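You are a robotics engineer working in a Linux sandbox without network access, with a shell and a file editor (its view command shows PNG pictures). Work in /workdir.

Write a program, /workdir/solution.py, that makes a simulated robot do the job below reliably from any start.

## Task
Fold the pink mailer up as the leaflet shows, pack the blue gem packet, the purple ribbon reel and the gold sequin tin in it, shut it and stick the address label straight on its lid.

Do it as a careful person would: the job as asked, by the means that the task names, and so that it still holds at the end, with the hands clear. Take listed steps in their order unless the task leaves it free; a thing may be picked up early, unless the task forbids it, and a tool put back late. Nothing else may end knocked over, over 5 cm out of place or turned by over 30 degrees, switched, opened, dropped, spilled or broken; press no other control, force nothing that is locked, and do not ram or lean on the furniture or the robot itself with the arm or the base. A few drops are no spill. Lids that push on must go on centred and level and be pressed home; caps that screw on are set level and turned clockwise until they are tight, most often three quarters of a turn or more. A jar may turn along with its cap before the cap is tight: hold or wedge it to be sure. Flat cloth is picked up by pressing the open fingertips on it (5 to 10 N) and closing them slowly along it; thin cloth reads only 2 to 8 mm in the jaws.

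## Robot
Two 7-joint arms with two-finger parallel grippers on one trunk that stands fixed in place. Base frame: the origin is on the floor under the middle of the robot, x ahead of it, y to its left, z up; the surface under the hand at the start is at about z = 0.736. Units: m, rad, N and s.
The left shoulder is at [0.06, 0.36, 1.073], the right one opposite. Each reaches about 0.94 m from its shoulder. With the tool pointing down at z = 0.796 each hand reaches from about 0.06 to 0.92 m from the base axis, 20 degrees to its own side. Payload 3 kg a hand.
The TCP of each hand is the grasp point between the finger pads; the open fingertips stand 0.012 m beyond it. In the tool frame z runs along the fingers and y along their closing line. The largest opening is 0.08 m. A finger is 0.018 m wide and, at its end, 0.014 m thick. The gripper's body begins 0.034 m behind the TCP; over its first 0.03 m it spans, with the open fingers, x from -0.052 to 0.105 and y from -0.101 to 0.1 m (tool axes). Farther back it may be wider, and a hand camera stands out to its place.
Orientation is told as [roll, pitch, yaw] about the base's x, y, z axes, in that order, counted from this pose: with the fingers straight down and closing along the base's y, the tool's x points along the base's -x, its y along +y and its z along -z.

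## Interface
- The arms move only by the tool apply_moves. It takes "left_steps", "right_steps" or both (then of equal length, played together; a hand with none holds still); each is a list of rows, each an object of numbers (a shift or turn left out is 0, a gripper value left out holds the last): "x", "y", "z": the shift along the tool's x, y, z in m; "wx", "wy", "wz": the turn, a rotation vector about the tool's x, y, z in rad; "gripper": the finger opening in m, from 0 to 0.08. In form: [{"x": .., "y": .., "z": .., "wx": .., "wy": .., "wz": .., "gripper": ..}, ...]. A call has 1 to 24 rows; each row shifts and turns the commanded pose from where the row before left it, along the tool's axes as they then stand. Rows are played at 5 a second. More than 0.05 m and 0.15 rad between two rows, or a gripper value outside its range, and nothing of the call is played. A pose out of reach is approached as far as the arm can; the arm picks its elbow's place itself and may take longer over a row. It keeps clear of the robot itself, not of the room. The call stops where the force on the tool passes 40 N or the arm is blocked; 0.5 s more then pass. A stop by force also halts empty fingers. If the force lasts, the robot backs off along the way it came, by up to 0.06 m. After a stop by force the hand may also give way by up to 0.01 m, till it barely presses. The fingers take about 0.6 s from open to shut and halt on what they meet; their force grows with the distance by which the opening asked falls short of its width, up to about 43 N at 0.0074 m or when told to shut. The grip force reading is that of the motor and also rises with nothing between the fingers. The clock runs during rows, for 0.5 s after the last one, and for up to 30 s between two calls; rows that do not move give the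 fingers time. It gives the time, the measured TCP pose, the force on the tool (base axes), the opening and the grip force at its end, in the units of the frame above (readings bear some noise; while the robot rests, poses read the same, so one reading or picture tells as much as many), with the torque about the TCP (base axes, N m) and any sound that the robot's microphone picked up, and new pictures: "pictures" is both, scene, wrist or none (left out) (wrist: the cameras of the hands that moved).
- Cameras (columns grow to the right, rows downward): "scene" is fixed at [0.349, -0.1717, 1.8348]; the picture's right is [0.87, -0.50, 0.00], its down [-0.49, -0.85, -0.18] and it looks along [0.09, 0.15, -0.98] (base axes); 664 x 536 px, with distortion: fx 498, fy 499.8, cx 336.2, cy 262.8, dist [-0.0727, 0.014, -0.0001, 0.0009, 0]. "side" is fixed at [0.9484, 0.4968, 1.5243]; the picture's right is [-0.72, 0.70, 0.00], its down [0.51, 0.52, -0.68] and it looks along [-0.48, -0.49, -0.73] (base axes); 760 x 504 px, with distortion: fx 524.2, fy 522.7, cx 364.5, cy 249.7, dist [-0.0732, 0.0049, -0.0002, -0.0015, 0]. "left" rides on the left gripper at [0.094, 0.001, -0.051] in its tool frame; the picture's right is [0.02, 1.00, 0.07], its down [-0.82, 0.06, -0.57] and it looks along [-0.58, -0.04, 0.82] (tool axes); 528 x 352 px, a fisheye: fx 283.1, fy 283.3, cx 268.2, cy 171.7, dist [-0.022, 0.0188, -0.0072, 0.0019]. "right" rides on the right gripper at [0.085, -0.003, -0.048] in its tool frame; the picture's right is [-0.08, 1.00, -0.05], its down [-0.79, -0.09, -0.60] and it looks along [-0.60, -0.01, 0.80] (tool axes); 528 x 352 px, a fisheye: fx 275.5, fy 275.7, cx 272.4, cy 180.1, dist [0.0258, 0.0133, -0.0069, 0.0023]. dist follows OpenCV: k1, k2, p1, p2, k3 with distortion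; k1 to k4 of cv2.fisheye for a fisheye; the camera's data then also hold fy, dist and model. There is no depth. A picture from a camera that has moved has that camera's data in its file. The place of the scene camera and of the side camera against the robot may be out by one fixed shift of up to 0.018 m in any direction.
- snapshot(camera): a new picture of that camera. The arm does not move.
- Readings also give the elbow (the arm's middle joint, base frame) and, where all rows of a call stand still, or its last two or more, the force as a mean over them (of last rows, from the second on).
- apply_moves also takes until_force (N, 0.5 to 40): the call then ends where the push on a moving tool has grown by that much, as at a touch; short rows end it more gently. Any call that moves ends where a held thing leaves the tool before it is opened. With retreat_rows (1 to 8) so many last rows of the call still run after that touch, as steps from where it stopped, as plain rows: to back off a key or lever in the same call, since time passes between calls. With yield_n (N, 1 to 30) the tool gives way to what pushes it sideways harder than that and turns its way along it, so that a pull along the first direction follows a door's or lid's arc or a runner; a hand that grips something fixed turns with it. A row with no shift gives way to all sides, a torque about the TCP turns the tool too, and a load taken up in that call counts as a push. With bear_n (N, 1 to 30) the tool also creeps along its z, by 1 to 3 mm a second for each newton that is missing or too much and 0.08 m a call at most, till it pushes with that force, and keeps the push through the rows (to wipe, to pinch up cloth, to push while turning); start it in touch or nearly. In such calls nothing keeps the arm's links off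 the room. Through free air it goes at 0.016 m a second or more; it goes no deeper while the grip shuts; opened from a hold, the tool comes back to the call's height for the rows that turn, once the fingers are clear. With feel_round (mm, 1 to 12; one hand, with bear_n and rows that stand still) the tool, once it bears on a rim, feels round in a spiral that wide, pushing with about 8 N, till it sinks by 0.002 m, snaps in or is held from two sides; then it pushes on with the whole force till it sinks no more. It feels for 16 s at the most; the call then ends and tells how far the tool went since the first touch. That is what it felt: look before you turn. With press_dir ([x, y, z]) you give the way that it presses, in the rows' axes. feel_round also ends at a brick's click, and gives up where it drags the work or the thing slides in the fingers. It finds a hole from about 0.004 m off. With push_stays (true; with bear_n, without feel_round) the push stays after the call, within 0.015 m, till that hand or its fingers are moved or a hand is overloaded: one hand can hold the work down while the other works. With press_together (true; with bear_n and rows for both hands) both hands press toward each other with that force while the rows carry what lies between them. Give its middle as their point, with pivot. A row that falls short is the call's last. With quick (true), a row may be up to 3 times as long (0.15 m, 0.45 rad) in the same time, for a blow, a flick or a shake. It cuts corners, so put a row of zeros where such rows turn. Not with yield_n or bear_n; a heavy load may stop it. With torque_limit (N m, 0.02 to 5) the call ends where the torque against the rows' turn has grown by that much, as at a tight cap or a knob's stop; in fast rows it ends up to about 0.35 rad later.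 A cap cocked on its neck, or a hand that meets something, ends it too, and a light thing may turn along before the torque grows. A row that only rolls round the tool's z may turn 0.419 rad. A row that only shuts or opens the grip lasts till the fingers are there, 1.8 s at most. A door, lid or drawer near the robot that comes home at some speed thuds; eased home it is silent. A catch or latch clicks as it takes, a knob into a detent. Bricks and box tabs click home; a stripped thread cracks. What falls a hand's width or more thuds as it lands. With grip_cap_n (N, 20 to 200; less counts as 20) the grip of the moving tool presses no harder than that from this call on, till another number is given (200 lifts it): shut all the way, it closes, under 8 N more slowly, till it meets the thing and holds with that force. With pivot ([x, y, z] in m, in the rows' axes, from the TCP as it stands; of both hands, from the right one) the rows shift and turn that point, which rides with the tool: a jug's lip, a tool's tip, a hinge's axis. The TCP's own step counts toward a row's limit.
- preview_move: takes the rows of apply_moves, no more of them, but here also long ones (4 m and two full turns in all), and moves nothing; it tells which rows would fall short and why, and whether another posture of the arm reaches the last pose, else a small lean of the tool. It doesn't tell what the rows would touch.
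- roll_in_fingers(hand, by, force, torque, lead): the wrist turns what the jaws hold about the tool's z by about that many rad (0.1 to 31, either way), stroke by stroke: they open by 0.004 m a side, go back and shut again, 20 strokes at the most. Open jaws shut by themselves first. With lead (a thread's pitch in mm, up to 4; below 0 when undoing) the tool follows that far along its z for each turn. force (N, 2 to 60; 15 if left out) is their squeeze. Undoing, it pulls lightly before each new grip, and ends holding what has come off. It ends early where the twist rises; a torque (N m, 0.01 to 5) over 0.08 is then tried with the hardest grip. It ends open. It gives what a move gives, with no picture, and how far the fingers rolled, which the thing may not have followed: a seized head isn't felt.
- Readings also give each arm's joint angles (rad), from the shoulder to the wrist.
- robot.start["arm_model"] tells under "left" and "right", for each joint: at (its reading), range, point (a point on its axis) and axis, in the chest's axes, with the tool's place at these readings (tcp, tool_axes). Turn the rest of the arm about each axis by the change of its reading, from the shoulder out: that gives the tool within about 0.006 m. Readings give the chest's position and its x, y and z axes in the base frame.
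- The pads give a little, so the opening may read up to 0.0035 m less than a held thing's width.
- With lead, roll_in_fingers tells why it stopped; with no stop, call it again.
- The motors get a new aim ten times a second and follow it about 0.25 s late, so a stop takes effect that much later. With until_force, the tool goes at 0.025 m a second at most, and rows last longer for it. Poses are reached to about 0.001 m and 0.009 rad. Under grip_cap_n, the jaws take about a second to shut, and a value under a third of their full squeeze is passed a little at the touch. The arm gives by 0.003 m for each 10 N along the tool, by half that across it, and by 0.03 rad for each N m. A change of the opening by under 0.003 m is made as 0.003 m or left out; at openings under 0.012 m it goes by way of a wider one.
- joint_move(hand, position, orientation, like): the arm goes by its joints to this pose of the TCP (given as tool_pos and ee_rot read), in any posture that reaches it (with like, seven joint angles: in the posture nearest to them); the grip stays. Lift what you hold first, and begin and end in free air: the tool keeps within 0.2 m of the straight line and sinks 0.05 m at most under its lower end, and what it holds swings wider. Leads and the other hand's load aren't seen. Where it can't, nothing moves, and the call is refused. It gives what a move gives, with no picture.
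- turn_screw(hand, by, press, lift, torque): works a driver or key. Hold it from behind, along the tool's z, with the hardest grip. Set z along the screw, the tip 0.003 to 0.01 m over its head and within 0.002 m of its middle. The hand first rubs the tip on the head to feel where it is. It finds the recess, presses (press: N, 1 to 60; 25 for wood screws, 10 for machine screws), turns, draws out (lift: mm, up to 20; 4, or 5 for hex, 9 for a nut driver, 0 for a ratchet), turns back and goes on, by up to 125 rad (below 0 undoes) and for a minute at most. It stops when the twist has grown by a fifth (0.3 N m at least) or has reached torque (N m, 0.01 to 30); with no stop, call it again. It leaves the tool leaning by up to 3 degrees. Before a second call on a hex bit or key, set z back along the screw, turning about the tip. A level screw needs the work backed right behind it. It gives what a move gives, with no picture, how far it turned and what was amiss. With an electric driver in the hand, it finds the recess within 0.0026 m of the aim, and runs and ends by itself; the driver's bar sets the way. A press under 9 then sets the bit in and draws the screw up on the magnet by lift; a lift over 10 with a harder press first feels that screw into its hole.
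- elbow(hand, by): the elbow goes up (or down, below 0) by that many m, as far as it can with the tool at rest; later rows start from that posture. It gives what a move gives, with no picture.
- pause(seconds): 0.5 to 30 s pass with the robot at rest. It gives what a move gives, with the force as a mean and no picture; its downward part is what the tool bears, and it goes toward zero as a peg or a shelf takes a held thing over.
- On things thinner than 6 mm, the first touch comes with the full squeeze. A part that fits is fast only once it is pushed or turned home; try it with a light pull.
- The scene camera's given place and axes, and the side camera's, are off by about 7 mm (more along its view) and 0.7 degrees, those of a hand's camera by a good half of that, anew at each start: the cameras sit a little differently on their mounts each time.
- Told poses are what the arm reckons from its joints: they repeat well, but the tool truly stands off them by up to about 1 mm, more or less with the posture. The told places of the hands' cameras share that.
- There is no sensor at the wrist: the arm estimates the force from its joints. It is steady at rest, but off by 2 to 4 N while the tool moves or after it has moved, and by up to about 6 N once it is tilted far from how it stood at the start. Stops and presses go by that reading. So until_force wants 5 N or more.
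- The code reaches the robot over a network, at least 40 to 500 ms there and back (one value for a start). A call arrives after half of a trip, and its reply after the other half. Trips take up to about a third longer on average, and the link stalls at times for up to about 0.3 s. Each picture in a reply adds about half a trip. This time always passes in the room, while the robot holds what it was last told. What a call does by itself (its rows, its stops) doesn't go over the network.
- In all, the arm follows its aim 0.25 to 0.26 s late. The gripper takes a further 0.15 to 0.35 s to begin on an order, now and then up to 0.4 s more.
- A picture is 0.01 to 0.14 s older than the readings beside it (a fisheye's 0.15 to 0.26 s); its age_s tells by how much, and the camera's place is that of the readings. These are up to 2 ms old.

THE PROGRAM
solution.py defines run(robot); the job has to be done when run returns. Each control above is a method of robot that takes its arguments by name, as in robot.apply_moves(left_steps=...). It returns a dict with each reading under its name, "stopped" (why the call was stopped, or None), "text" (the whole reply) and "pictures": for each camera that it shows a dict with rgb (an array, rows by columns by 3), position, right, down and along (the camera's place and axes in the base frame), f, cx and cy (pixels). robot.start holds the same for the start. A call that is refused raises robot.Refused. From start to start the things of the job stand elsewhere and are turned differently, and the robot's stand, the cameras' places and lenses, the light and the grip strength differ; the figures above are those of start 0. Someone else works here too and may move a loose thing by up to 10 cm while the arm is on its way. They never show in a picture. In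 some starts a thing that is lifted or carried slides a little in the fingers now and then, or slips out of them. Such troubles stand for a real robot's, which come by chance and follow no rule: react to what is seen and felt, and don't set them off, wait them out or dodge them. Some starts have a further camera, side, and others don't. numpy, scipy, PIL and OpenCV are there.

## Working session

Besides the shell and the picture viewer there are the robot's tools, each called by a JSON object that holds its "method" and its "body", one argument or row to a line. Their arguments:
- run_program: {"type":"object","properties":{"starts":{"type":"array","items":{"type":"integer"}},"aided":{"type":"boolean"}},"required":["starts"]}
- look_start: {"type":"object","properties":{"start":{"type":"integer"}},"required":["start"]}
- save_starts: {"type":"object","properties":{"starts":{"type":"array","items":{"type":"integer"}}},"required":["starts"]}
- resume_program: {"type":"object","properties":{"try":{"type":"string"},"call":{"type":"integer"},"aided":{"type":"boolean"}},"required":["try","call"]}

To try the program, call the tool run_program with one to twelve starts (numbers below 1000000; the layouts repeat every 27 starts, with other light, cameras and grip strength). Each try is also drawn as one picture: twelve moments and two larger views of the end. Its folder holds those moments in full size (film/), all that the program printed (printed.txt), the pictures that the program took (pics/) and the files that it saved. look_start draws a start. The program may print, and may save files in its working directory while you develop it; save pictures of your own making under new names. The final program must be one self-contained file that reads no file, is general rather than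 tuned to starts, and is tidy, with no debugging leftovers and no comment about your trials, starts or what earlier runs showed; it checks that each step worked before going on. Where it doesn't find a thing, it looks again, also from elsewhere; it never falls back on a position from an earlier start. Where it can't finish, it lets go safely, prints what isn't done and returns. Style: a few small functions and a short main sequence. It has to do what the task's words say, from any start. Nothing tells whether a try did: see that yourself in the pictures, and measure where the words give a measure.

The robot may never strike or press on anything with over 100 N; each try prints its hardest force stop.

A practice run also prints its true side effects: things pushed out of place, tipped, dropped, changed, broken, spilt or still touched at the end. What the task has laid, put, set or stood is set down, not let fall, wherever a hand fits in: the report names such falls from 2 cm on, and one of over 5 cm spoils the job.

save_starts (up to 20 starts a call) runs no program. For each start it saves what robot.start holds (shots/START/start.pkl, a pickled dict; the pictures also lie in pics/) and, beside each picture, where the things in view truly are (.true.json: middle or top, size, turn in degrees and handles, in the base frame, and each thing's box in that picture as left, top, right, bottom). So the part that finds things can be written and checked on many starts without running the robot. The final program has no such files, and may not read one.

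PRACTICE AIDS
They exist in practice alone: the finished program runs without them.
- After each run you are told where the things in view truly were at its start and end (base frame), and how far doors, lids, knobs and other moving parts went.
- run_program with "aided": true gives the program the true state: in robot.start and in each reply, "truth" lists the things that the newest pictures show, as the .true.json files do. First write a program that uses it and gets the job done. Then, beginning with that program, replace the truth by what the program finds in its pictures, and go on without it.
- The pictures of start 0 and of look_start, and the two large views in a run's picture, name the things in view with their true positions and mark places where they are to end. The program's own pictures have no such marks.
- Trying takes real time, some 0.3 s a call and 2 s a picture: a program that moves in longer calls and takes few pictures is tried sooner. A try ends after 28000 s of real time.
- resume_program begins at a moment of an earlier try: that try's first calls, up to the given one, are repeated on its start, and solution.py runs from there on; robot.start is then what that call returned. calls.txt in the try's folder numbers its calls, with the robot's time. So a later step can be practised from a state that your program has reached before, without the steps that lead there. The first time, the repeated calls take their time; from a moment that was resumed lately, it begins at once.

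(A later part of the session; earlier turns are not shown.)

View /workdir/v/m0.png

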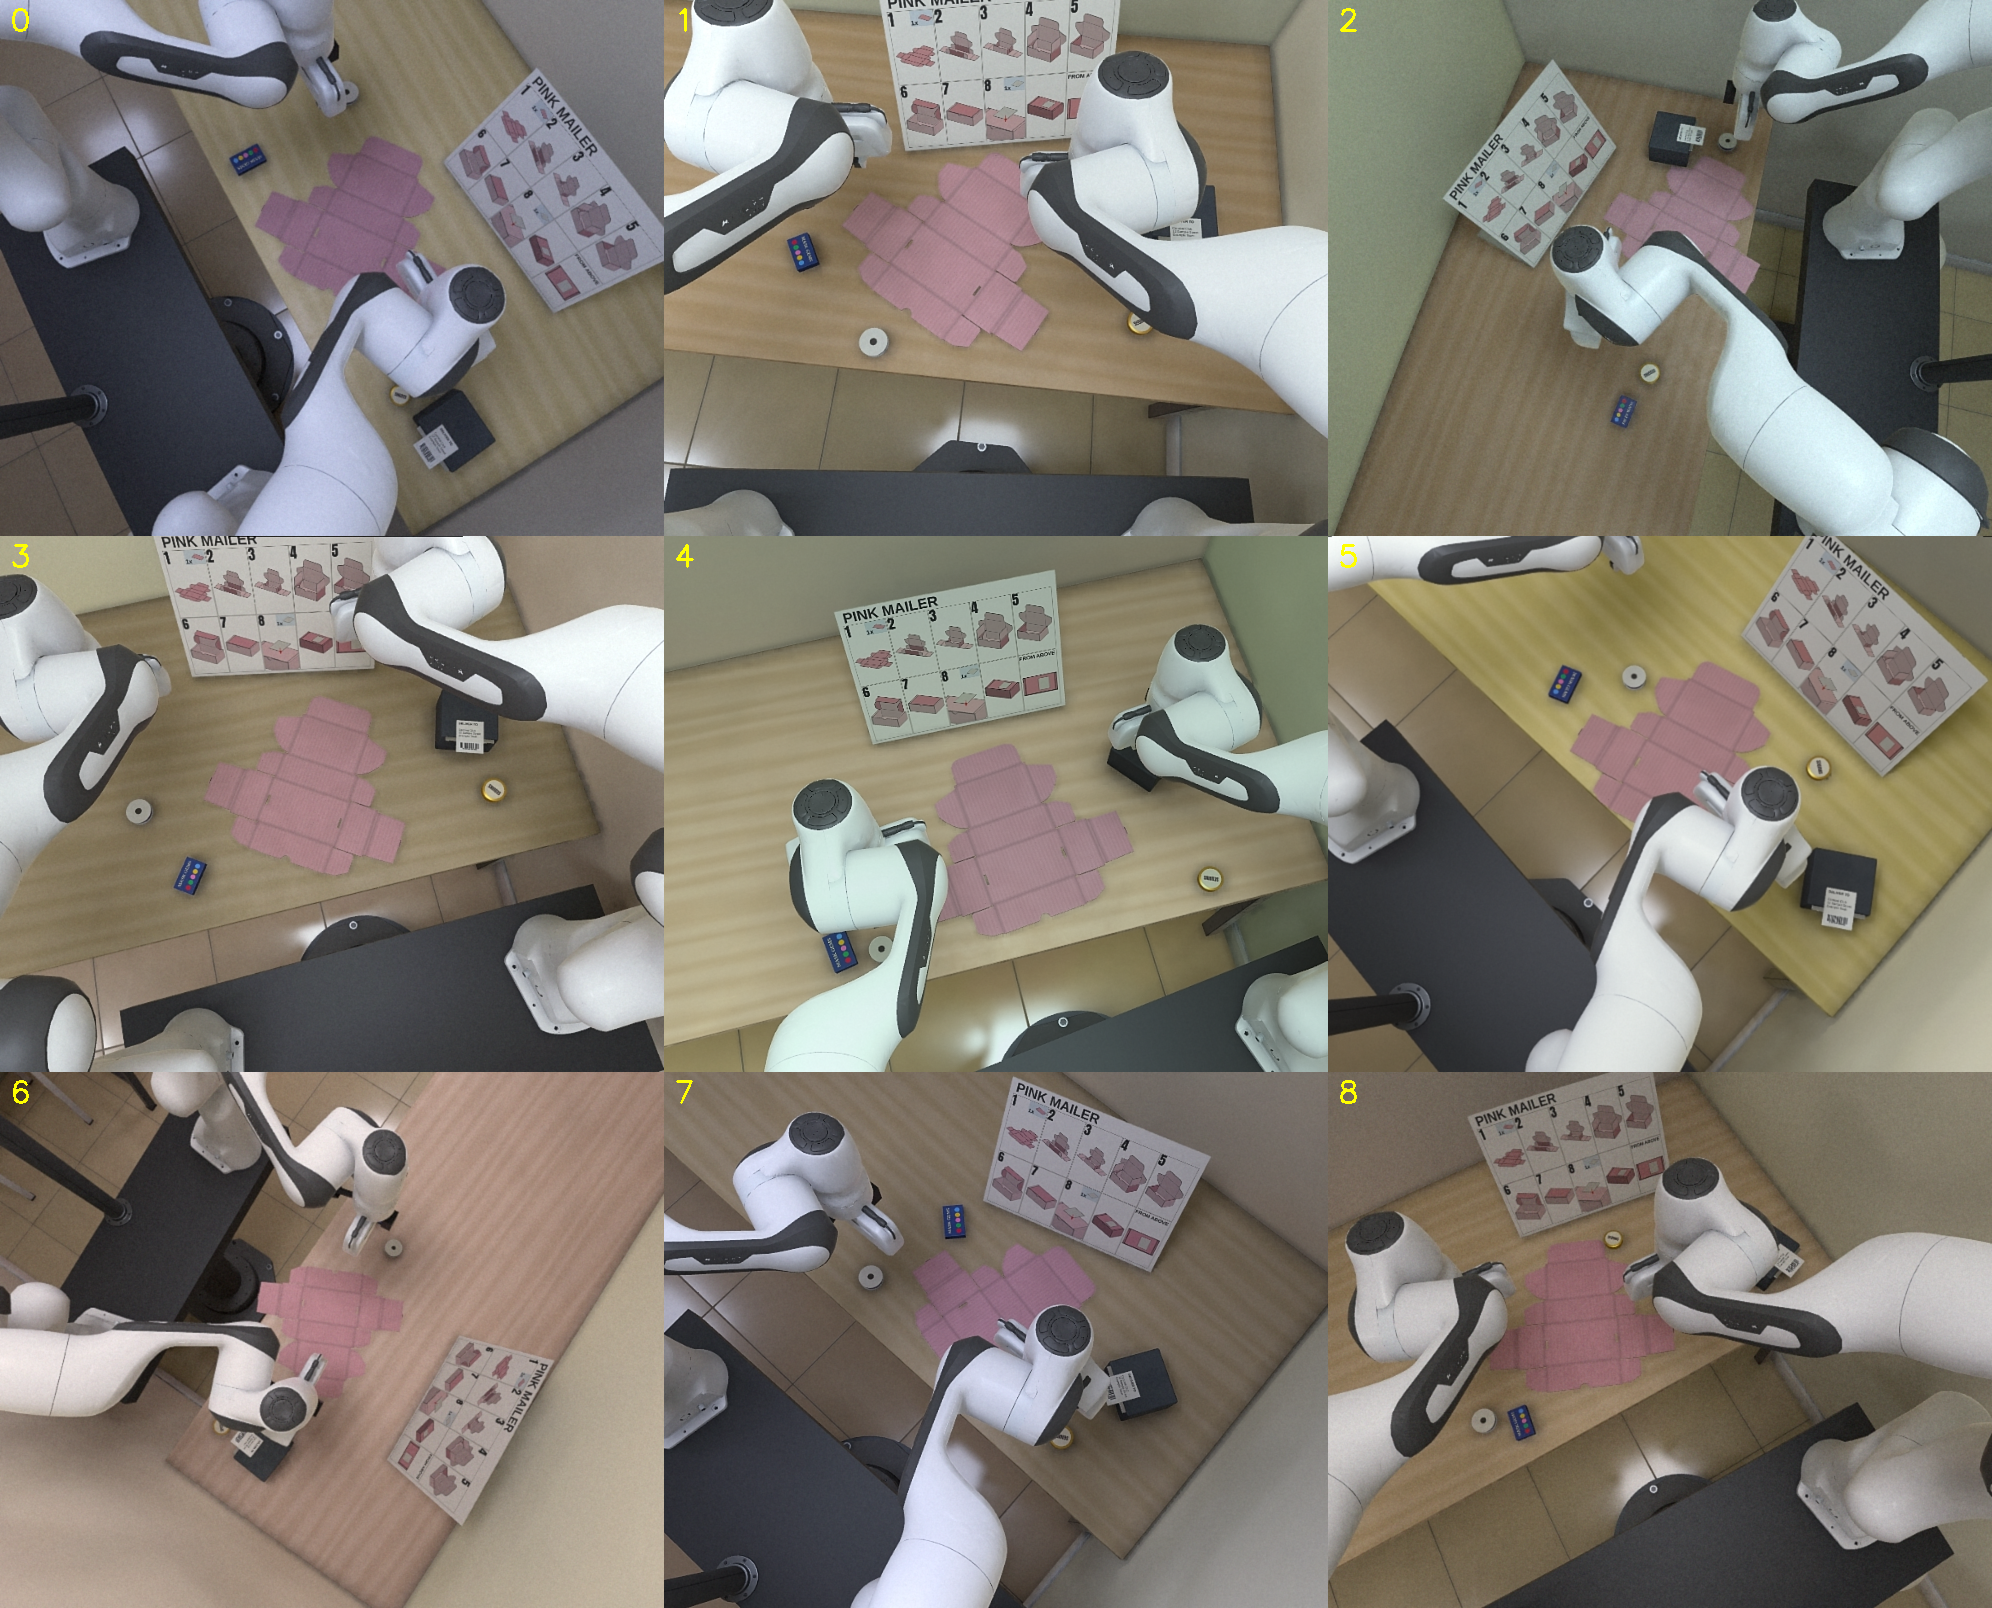

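View /workdir/v/m1.png

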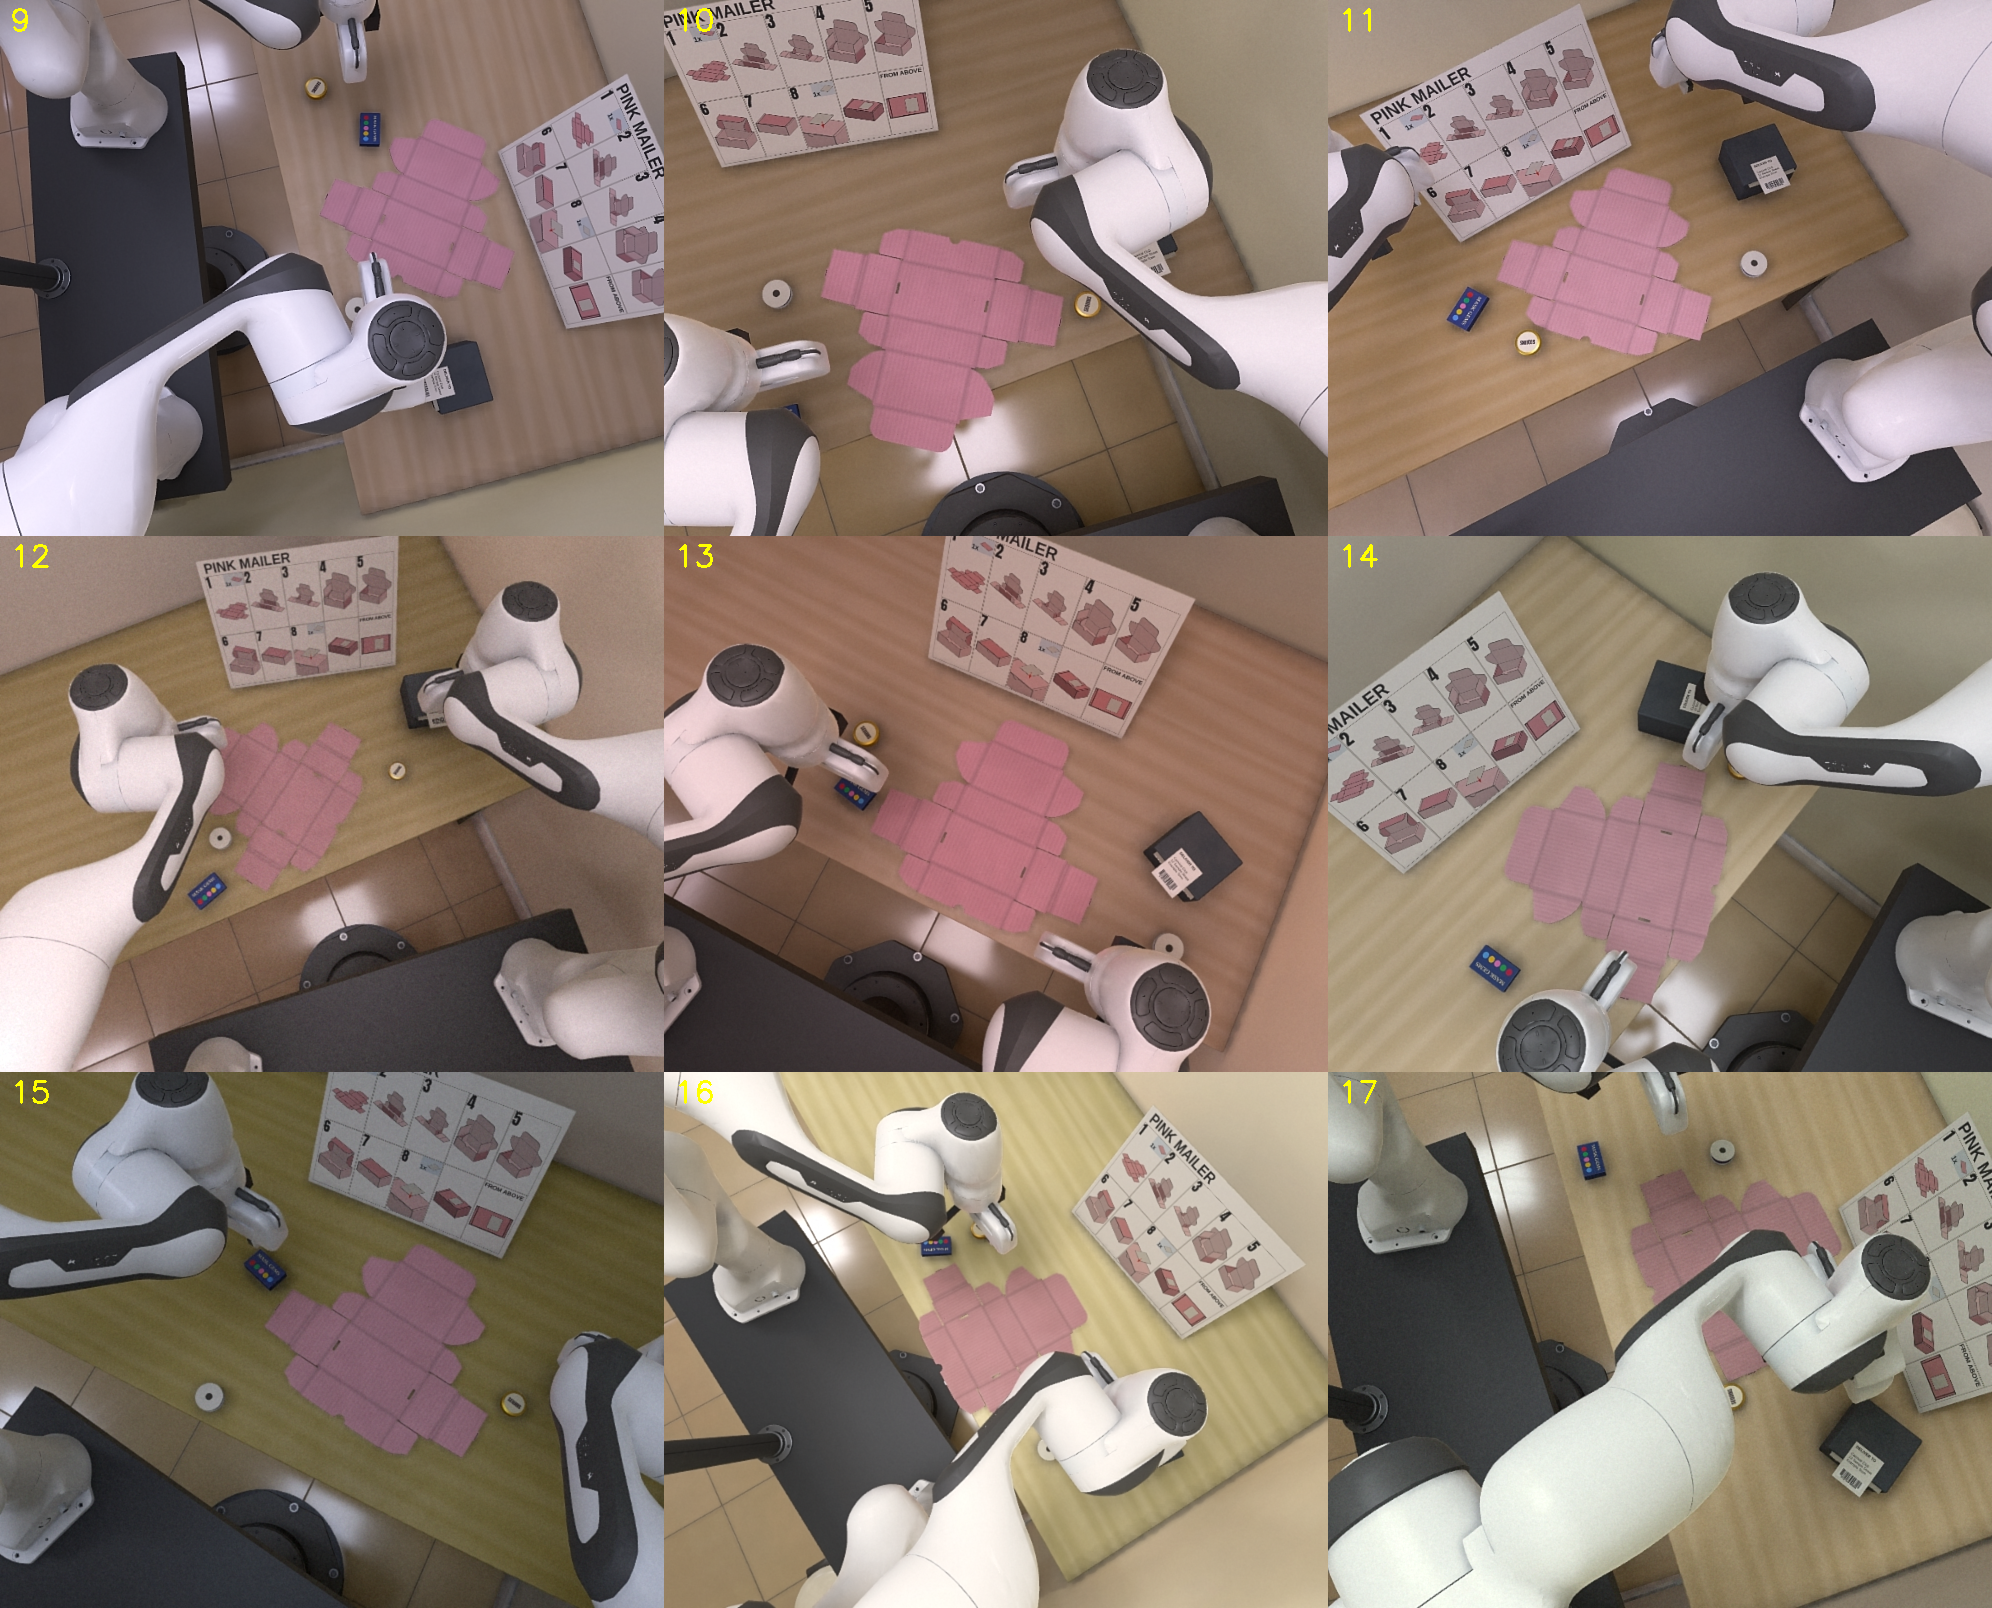

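View /workdir/v/m2.png

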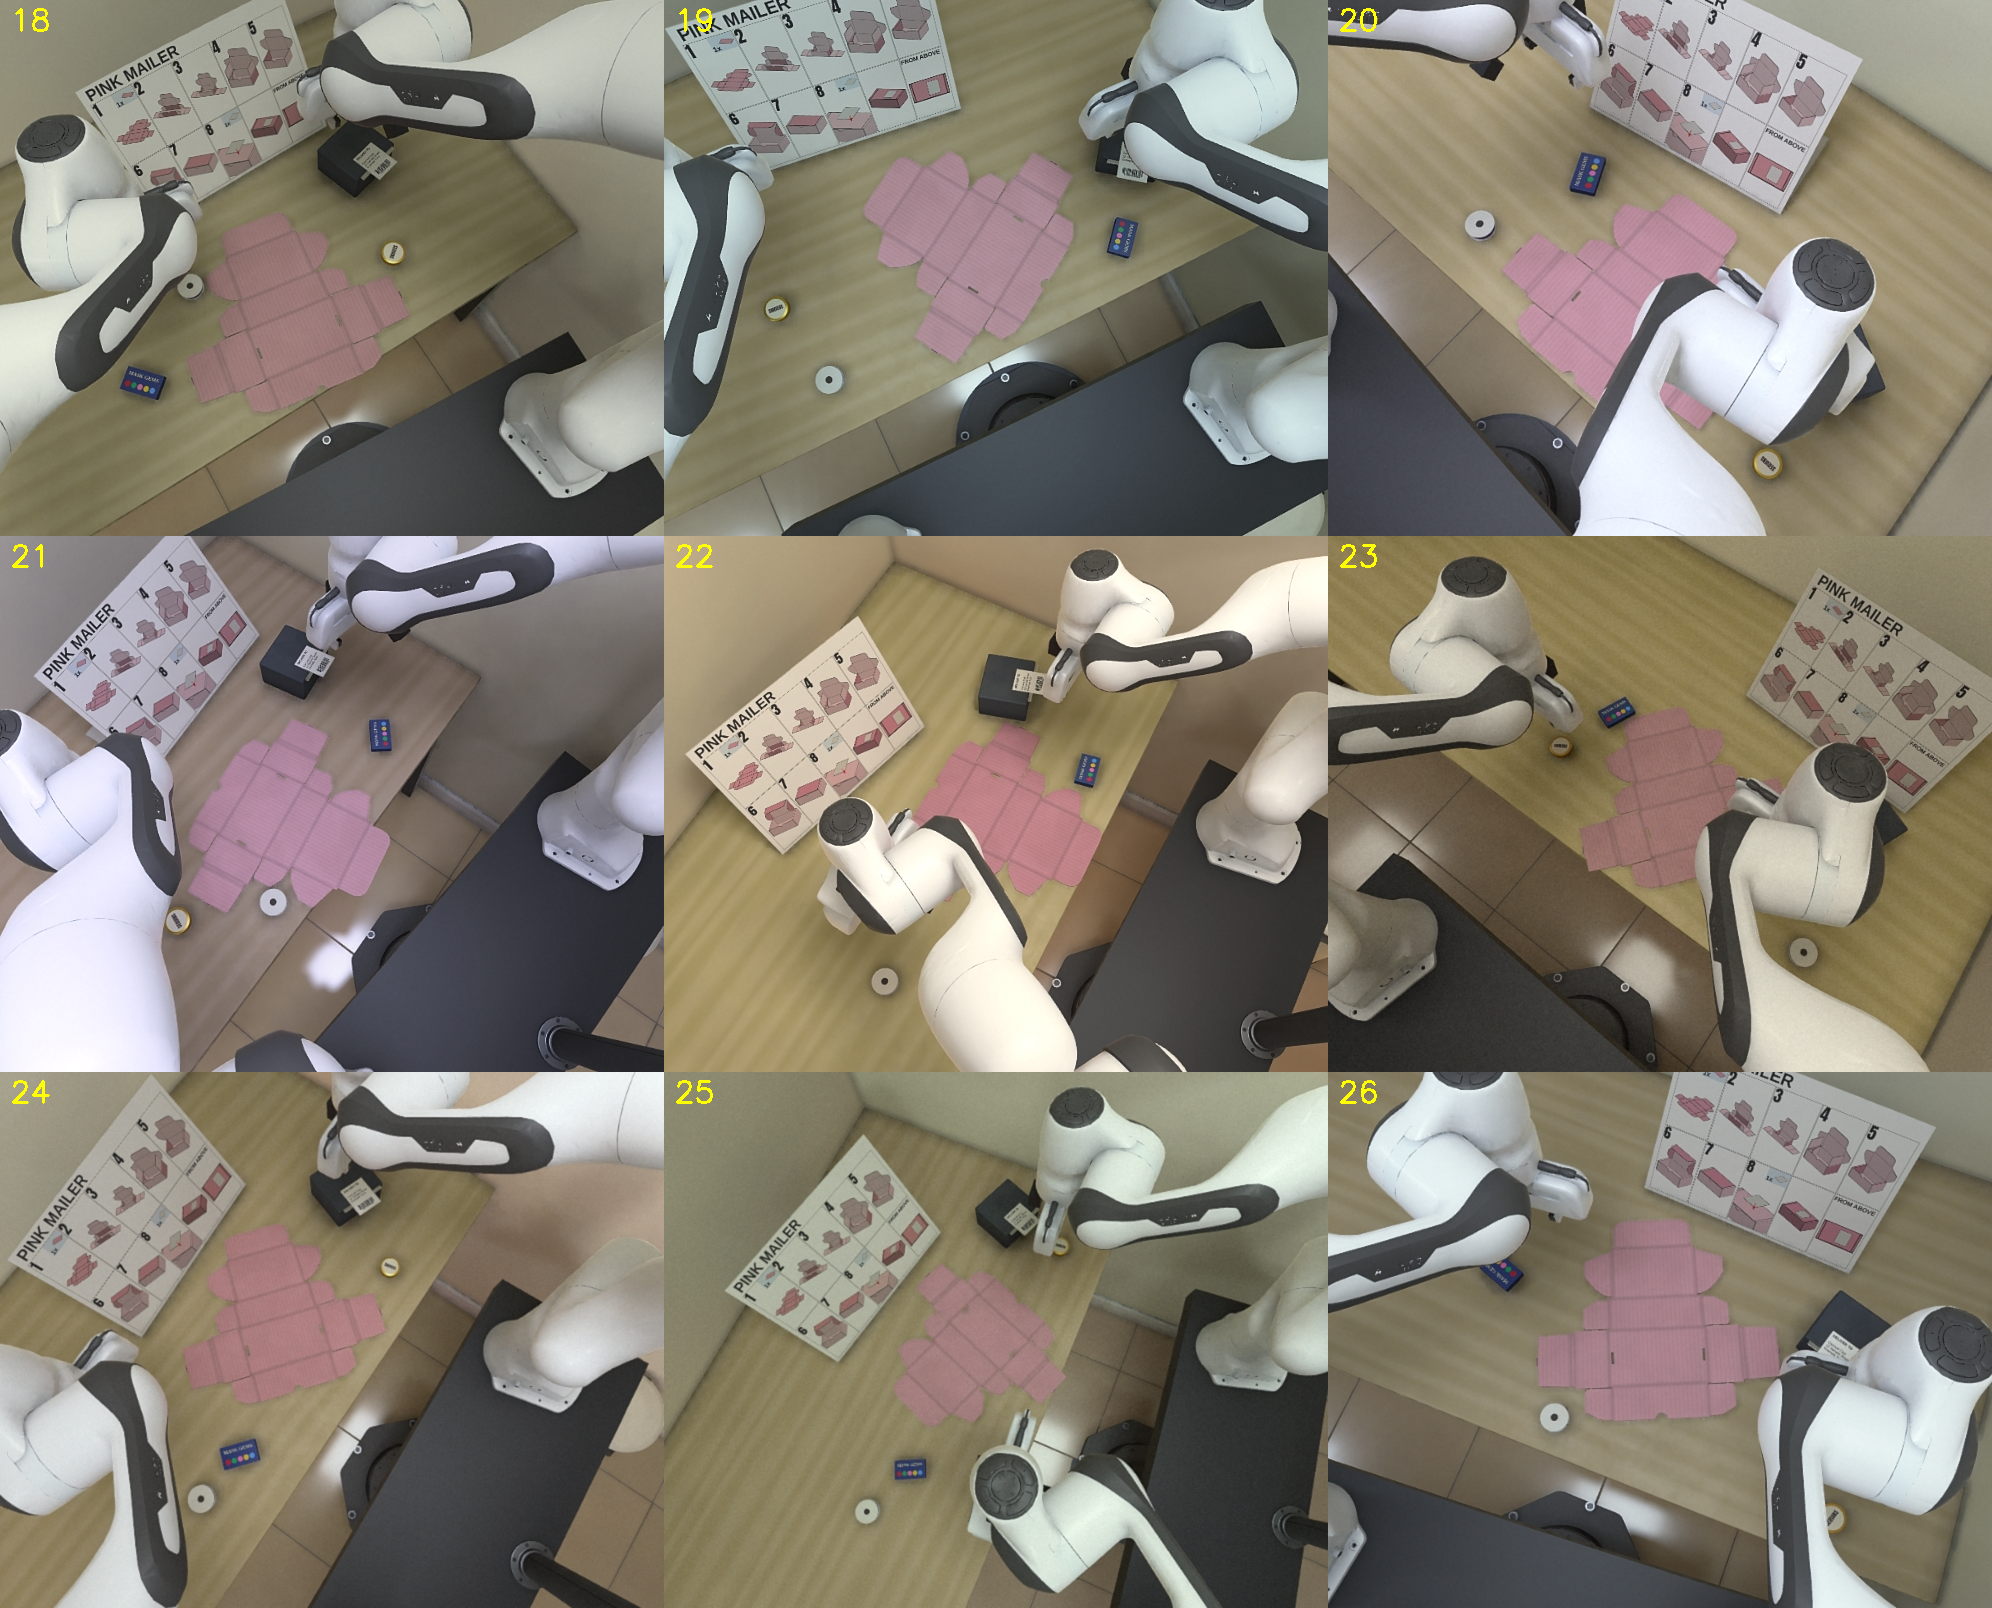

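```bash
cd /workdir; cat > dev/geo.py <<'E'
import pickle,cv2,numpy as np,sys,json,collections
D=collections.defaultdict(lambda: collections.defaultdict(list))
for i in range(27):
    T={}
    for c in ['scene','side','left','right']:
        try:
            for t in json.load(open(f'shots/{i}/pics/000_{c}.true.json'))['things']: T[t['name']]=t
        except Exception as e: pass
    m=T['pink mailer']; c=np.array(m['centre']); y=np.radians(m['yaw'])
    R=np.array([[np.cos(y),-np.sin(y),0],[np.sin(y),np.cos(y),0],[0,0,1]])
    for n,t in T.items():
        if n.startswith('pink mailer '):
            for k in ['centre','pivot','top']:
                if k in t: D[n][k].append(R.T@(np.array(t[k])-c))
            if 'handles' in t: D[n]['h'].append(R.T@(np.array(t['handles'][0])-c))
            if 'axis' in t: D[n]['axis'].append(R.T@np.array(t['axis'])/1000); D[n]['so'].append(np.array(t['shut_open']+[t['now']])/1000)
        elif n not in('pink mailer',) and i in (11,): print(t)
for n in sorted(D):
    print(n,len(D[n]['centre']),{k:np.round(np.mean(v,0)*1000,1).tolist() for k,v in D[n].items() if len(v)})
E
python3 dev/geo.py
python3 - <<'E'
import cv2
im=cv2.imread('/workdir/shots/1/pics/000_scene.png')
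import pickle
im=pickle.load(open('/workdir/shots/26/start.pkl','rb'))['pictures']['scene']['rgb'][:,:,::-1]
cv2.imwrite('/workdir/v/a.png',cv2.resize(im[130:370,190:470],None,fx=4,fy=4,interpolation=cv2.INTER_CUBIC))
E
```

```text
{'name': 'blue gem packet', 'centre': [0.533, 0.221, 0.75], 'size': [0.077, 0.047, 0.017], 'yaw': 127.0, 'tilt': 0, 'foot_top_z': [0.741, 0.758], 'box': [502, 57, 540, 111]}
{'name': 'purple ribbon reel', 'centre': [0.364, -0.334, 0.75], 'size': [0.052, 0.052, 0.016], 'yaw': 108.0, 'tilt': 0, 'foot_top_z': [0.741, 0.758], 'box': [223, -83, 265, -45]}
{'name': 'gold sequin tin', 'centre': [0.418, 0.139, 0.75], 'size': [0.05, 0.05, 0.017], 'yaw': 69.0, 'tilt': 0, 'foot_top_z': [0.741, 0.758], 'box': [489, -2, 526, 44]}
{'name': 'address label', 'centre': [0.5, -0.435, 0.817], 'size': [0.056, 0.07, 0.0], 'yaw': -95.0, 'tilt': 0, 'foot_top_z': [0.816, 0.817], 'box': [129, -1, 189, 66]}
{'name': 'mailer leaflet', 'centre': [0.795, -0.009, 0.874], 'size': [0.42, 0.193, 0.265], 'yaw': -83.0, 'tilt': 0, 'foot_top_z': [0.741, 1.007], 'box': [304, 136, 552, 354]}
{'name': 'label feeder', 'centre': [0.548, -0.439, 0.779], 'size': [0.12, 0.118, 0.075], 'yaw': -95.0, 'tilt': 0, 'foot_top_z': [0.741, 0.816], 'box': [108, 16, 220, 120]}
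pink mailer back wall 7 {'centre': [-0.4, 82.2, 0.0], 'pivot': [-0.3, 51.8, 0.0], 'axis': [1.0, 0.0, 0.0], 'so': [90.0, 0.0, 0.0]}
pink mailer front wall 11 {'centre': [0.1, -81.6, 0.0], 'pivot': [0.1, -51.4, 0.0], 'axis': [-1.0, -0.0, 0.0], 'so': [90.0, 0.0, 0.0]}
pink mailer inside 0 {'top': [-0.0, 4.0, 1.4]}
pink mailer left back ear 21 {'centre': [-107.7, 80.3, 0.0], 'pivot': [-85.1, 82.7, 0.0], 'h': [-124.6, 76.6, 0.0], 'axis': [-0.0, 1.0, 0.0], 'so': [90.0, 0.0, 0.0]}
pink mailer left front ear 14 {'centre': [-107.5, -80.7, 0.0], 'pivot': [-84.9, -82.9, 0.0], 'h': [-124.5, -76.9, 0.0], 'axis': [-0.0, 1.0, 0.0], 'so': [90.0, 0.0, 0.0]}
pink mailer left inner wall 20 {'centre': [-186.0, 0.0, 0.0], 'pivot': [-156.2, 0.2, 0.0], 'h': [-208.3, -0.1, 0.0], 'axis': [0.0, 1.0, 0.0], 'so': [90.0, 0.0, 0.0]}
pink mailer left lid wing 14 {'centre': [-99.6, 162.4, 0.0], 'pivot': [-77.3, 160.8, 0.0], 'h': [-121.3, 172.5, 0.0], 'axis': [-0.0, 1.0, 0.0], 'so': [90.0, 0.0, 0.0]}
pink mailer left outer wall 20 {'centre': [-119.1, -0.0, 0.0], 'pivot': [-88.4, -0.0, 0.0], 'axis': [0.0, 1.0, 0.0], 'so': [90.0, 0.0, 0.0]}
pink mailer left wall top 21 {'centre': [-153.0, -0.0, 0.0], 'pivot': [-149.4, -0.0, 0.0], 'axis': [0.0, 1.0, 0.0], 'so': [90.0, 0.0, 0.0]}
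pink mailer lid 10 {'centre': [-0.2, 162.5, 0.0], 'pivot': [-0.3, 112.8, 0.0], 'axis': [1.0, 0.0, 0.0], 'so': [90.0, 0.0, 0.0]}
pink mailer right back ear 17 {'centre': [107.3, 80.6, 0.0], 'pivot': [84.8, 82.8, 0.0], 'h': [124.2, 76.9, 0.0], 'axis': [-0.0, -1.0, 0.0], 'so': [90.0, 0.0, 0.0]}
pink mailer right front ear 14 {'centre': [107.2, -80.5, 0.0], 'pivot': [84.6, -82.7, 0.0], 'h': [124.2, -76.7, 0.0], 'axis': [-0.0, -1.0, 0.0], 'so': [90.0, 0.0, 0.0]}
pink mailer right inner wall 18 {'centre': [185.6, 0.3, 0.0], 'pivot': [155.9, 0.3, 0.0], 'h': [208.0, 0.4, 0.0], 'axis': [-0.0, -1.0, 0.0], 'so': [90.0, 0.0, 0.0]}
pink mailer right lid wing 14 {'centre': [99.1, 162.6, 0.0], 'pivot': [76.6, 160.9, 0.0], 'h': [120.7, 172.6, 0.0], 'axis': [0.0, -1.0, 0.0], 'so': [90.0, 0.0, 0.0]}
pink mailer right outer wall 17 {'centre': [118.9, -0.0, 0.0], 'pivot': [88.1, 0.2, 0.0], 'axis': [-0.0, -1.0, 0.0], 'so': [90.0, 0.0, 0.0]}
pink mailer right wall top 16 {'centre': [152.6, 0.3, 0.0], 'pivot': [149.1, 0.2, 0.0], 'axis': [0.0, -1.0, 0.0], 'so': [90.0, 0.0, 0.0]}
pink mailer tuck flap 10 {'centre': [-0.3, 239.1, 0.0], 'pivot': [-0.4, 212.2, 0.0], 'h': [-0.4, 258.2, 0.0], 'axis': [1.0, 0.0, 0.0], 'so': [90.0, 0.0, 0.0]}
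```

View /workdir/v/a.png

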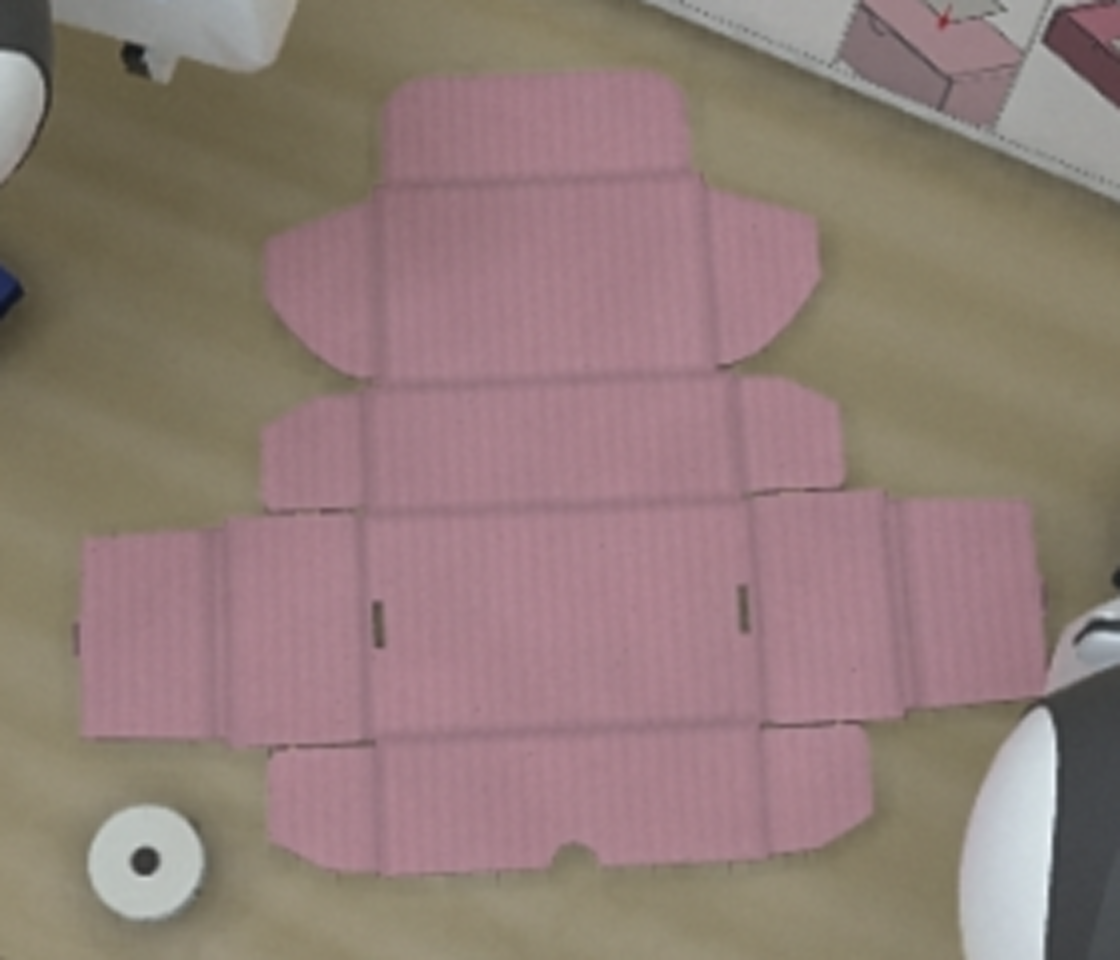

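```bash
cd /workdir; cat > dev/lib.py <<'E'
import numpy as np
import cv2
from scipy.spatial.transform import Rotation as Rot

DOWN = np.diag([-1.0, 1.0, -1.0])
HANDS = ("left", "right")
X, Y, Z = np.eye(3)


def unit(v):
    v = np.asarray(v, float)
    return v / np.linalg.norm(v)


def turn(axis, deg):
    return Rot.from_rotvec(unit(axis) * np.radians(deg)).as_matrix()


def axes(z, x):
    """Tool axes with the fingers along z and the camera side towards x."""
    z = unit(z)
    x = unit(np.asarray(x, float) - z * np.dot(x, z))
    return np.column_stack([x, np.cross(z, x), z])


def project(cam, pts):
    d = np.asarray(pts, float) - cam["position"]
    w = np.maximum(d @ cam["along"], 1e-6)
    x, y = d @ cam["right"] / w, d @ cam["down"] / w
    k = cam["dist"]
    r2 = x * x + y * y
    if cam["model"] == "fisheye":
        r = np.sqrt(r2) + 1e-12
        t = np.arctan(r)
        s = t * (1 + k[0] * t**2 + k[1] * t**4 + k[2] * t**6 + k[3] * t**8) / r
        u, v = x * s, y * s
    else:
        r2 = np.minimum(r2, 2.0)
        s = 1 + k[0] * r2 + k[1] * r2**2 + k[4] * r2**3
        u = x * s + 2 * k[2] * x * y + k[3] * (r2 + 2 * x * x)
        v = y * s + k[2] * (r2 + 2 * y * y) + 2 * k[3] * x * y
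    return np.stack([cam["f"] * u + cam["cx"], cam["fy"] * v + cam["cy"]], -1)


def rays(cam, px):
    px = np.asarray(px, float).reshape(-1, 1, 2)
    K = np.array([[cam["f"], 0, cam["cx"]], [0, cam["fy"], cam["cy"]], [0, 0, 1]])
    undo = cv2.fisheye.undistortPoints if cam["model"] == "fisheye" else cv2.undistortPoints
    n = undo(px, K, np.asarray(cam["dist"], float)).reshape(-1, 2)
    return n[:, :1] * cam["right"] + n[:, 1:] * cam["down"] + cam["along"]


def on_plane(cam, px, z):
    d = rays(cam, px)
    return cam["position"] + d * ((z - cam["position"][2]) / d[:, 2:])


class Arms:
    def __init__(self, robot):
        self.robot = robot
        self.last = robot.start

    def pose(self, hand):
        r = self.last
        return np.array(r[hand + "_tool_pos"]), Rot.from_euler("xyz", r[hand + "_ee_rot"]).as_matrix() @ DOWN

    def force(self, hand):
        return np.array(self.last[hand + "_ft_force"])

    def width(self, hand):
        return self.last[hand + "_gripper_width"]

    def look(self, camera):
        self.last = self.robot.snapshot(camera=camera)
        return self.last["pictures"][camera]

    def go(self, step=0.045, spin=0.14, **kw):
        """Each hand follows its list of (position, axes, opening); lists of two hands run side by side."""
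        ways = {h: kw.pop(h) for h in HANDS if h in kw}
        ways = {h: [w] if isinstance(w, tuple) else list(w) for h, w in ways.items()}
        at = {h: self.pose(h) for h in ways}
        track = {h: [] for h in ways}
        for i in range(max(map(len, ways.values()))):
            to, n = {}, 1
            for h, w in ways.items():
                p, R, g = (tuple(w[i]) + (None, None))[:3] if i < len(w) else (None, None, None)
                p = at[h][0] if p is None else np.asarray(p, float)
                R = at[h][1] if R is None else R
                rv = Rot.from_matrix(at[h][1].T @ R).as_rotvec()
                to[h] = p, R, g, rv
                n = max(n, int(np.ceil(max(np.linalg.norm(p - at[h][0]) / step, np.linalg.norm(rv) / spin) - 1e-6)))
            for h, (p, R, g, rv) in to.items():
                for t in np.arange(1, n + 1) / n:
                    track[h].append((at[h][0] + t * (p - at[h][0]), at[h][1] @ Rot.from_rotvec(t * rv).as_matrix(), g))
                at[h] = p, R
        total = len(next(iter(track.values())))
        for i in range(0, total, 24):
            rows = {h + "_steps": self.rows(h, t[i:i + 24]) for h, t in track.items()}
            self.last = self.robot.apply_moves(**rows, **kw)
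            if self.last["stopped"]:
                break
        return self.last["stopped"]

    def rows(self, hand, track):
        p0, R0 = self.pose(hand)
        out = []
        for p, R, g in track:
            d, w = R0.T @ (p - p0), Rot.from_matrix(R0.T @ R).as_rotvec()
            d *= min(1, 0.0499 / (np.linalg.norm(d) + 1e-12))
            w *= min(1, 0.1499 / (np.linalg.norm(w) + 1e-12))
            row = dict(zip(("x", "y", "z", "wx", "wy", "wz"), map(float, (*d, *w))))
            if g is not None:
                row["gripper"] = float(g)
            out.append(row)
            p0, R0 = p0 + R0 @ d, R0 @ Rot.from_rotvec(w).as_matrix()
        return out
E
cat > dev/tools.py <<'E'
import sys,pickle,json,glob,os
sys.path.insert(0,'/workdir/dev')
from lib import *
def start(i): return pickle.load(open(f'/workdir/shots/{i}/start.pkl','rb'))
def truth(i):
    T={}
    for f in glob.glob(f'/workdir/shots/{i}/pics/*.true.json'):
        for t in json.load(open(f))['things']: T[t['name']]=t
    return T
def loadcam(png):
    c=json.load(open(png[:-4]+'.json'))
    for k in ('position','right','down','along','dist'): c[k]=np.array(c[k])
    c['rgb']=cv2.imread(png)[:,:,::-1].copy()
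    return c
def topdown(cam,z,x0=0.1,x1=1.1,y0=-0.75,y1=0.65,res=0.002):
    xs=np.arange(x1,x0,-res); ys=np.arange(y1,y0,-res)
    P=np.stack([*np.meshgrid(xs,ys,indexing='ij'),np.full((len(xs),len(ys)),z)],-1)
    uv=project(cam,P).astype(np.float32)
    return cv2.remap(cam['rgb'],uv[...,0],uv[...,1],cv2.INTER_LINEAR)[:,:,::-1].copy()
E
cat > /tmp/a.py <<'E'
from tools import *
ims=[]
for i in range(27):
    s=start(i);T=truth(i)
    im=topdown(s['pictures']['scene'],T['pink mailer']['foot_top_z'][0],res=0.004)
    for x in (0.3,0.5,0.7,0.9): cv2.line(im,(0,int((1.1-x)/.004)),(400,int((1.1-x)/.004)),(255,255,0),1)
    cv2.line(im,(int(.65/.004),0),(int(.65/.004),300),(255,255,0),1)
    cv2.putText(im,str(i),(10,30),0,1,(0,255,255),2)
    ims.append(im)
ims+= [ims[0]*0]*3
cv2.imwrite('v/a.png',np.vstack([np.hstack(ims[r*5:r*5+5]) for r in range(6)]))
E
PYTHONPATH=dev python3 /tmp/a.py
```

```text
Traceback (most recent call last):
  File "/tmp/a.py", line 1, in <module>
    from tools import *
  File "/workdir/dev/tools.py", line 3, in <module>
    from lib import *
  File "/workdir/dev/lib.py", line 2, in <module>
    import cv2
ModuleNotFoundError: No module named 'cv2'
```

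View /workdir/v/a.png

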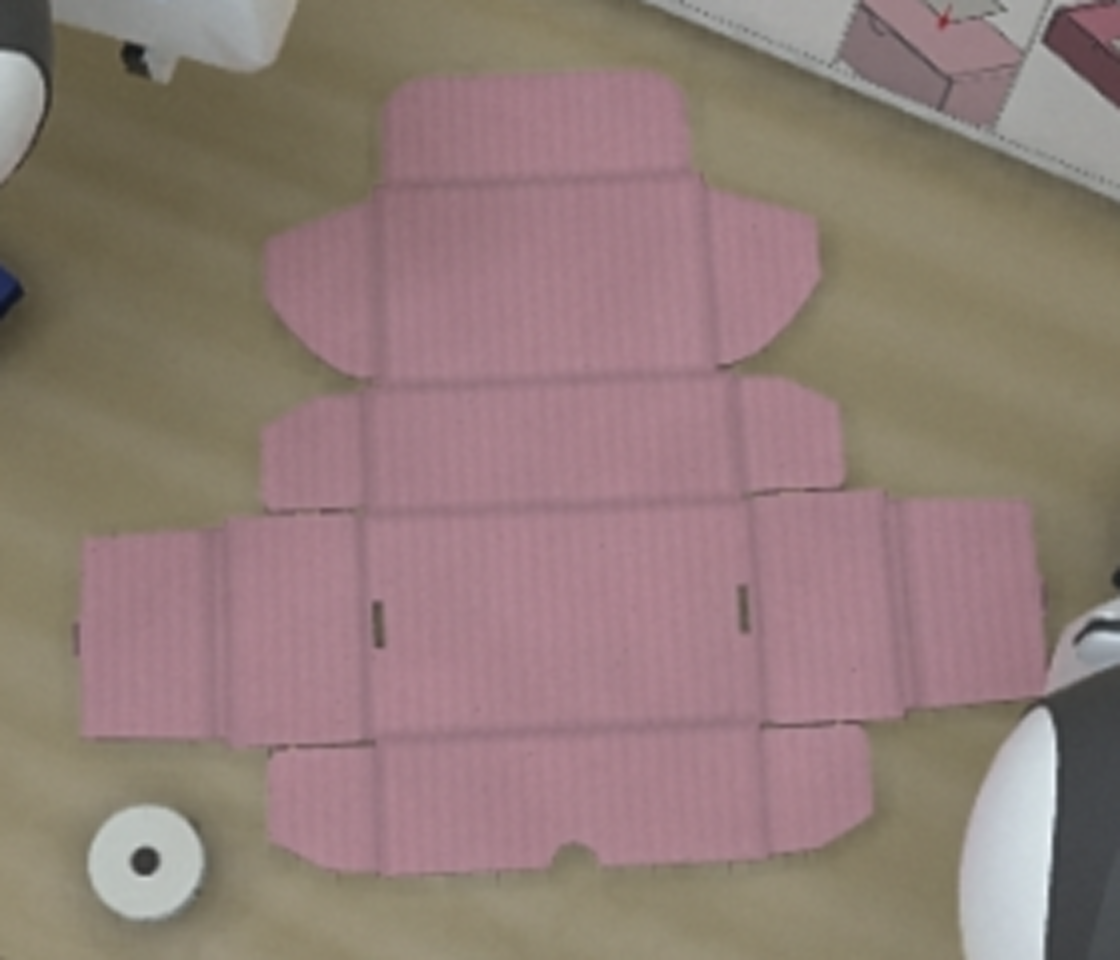

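```bash
cd /workdir; cp /tmp/a.py dev/a.py; python3 dev/a.py && echo ok
```

```text
ok
```

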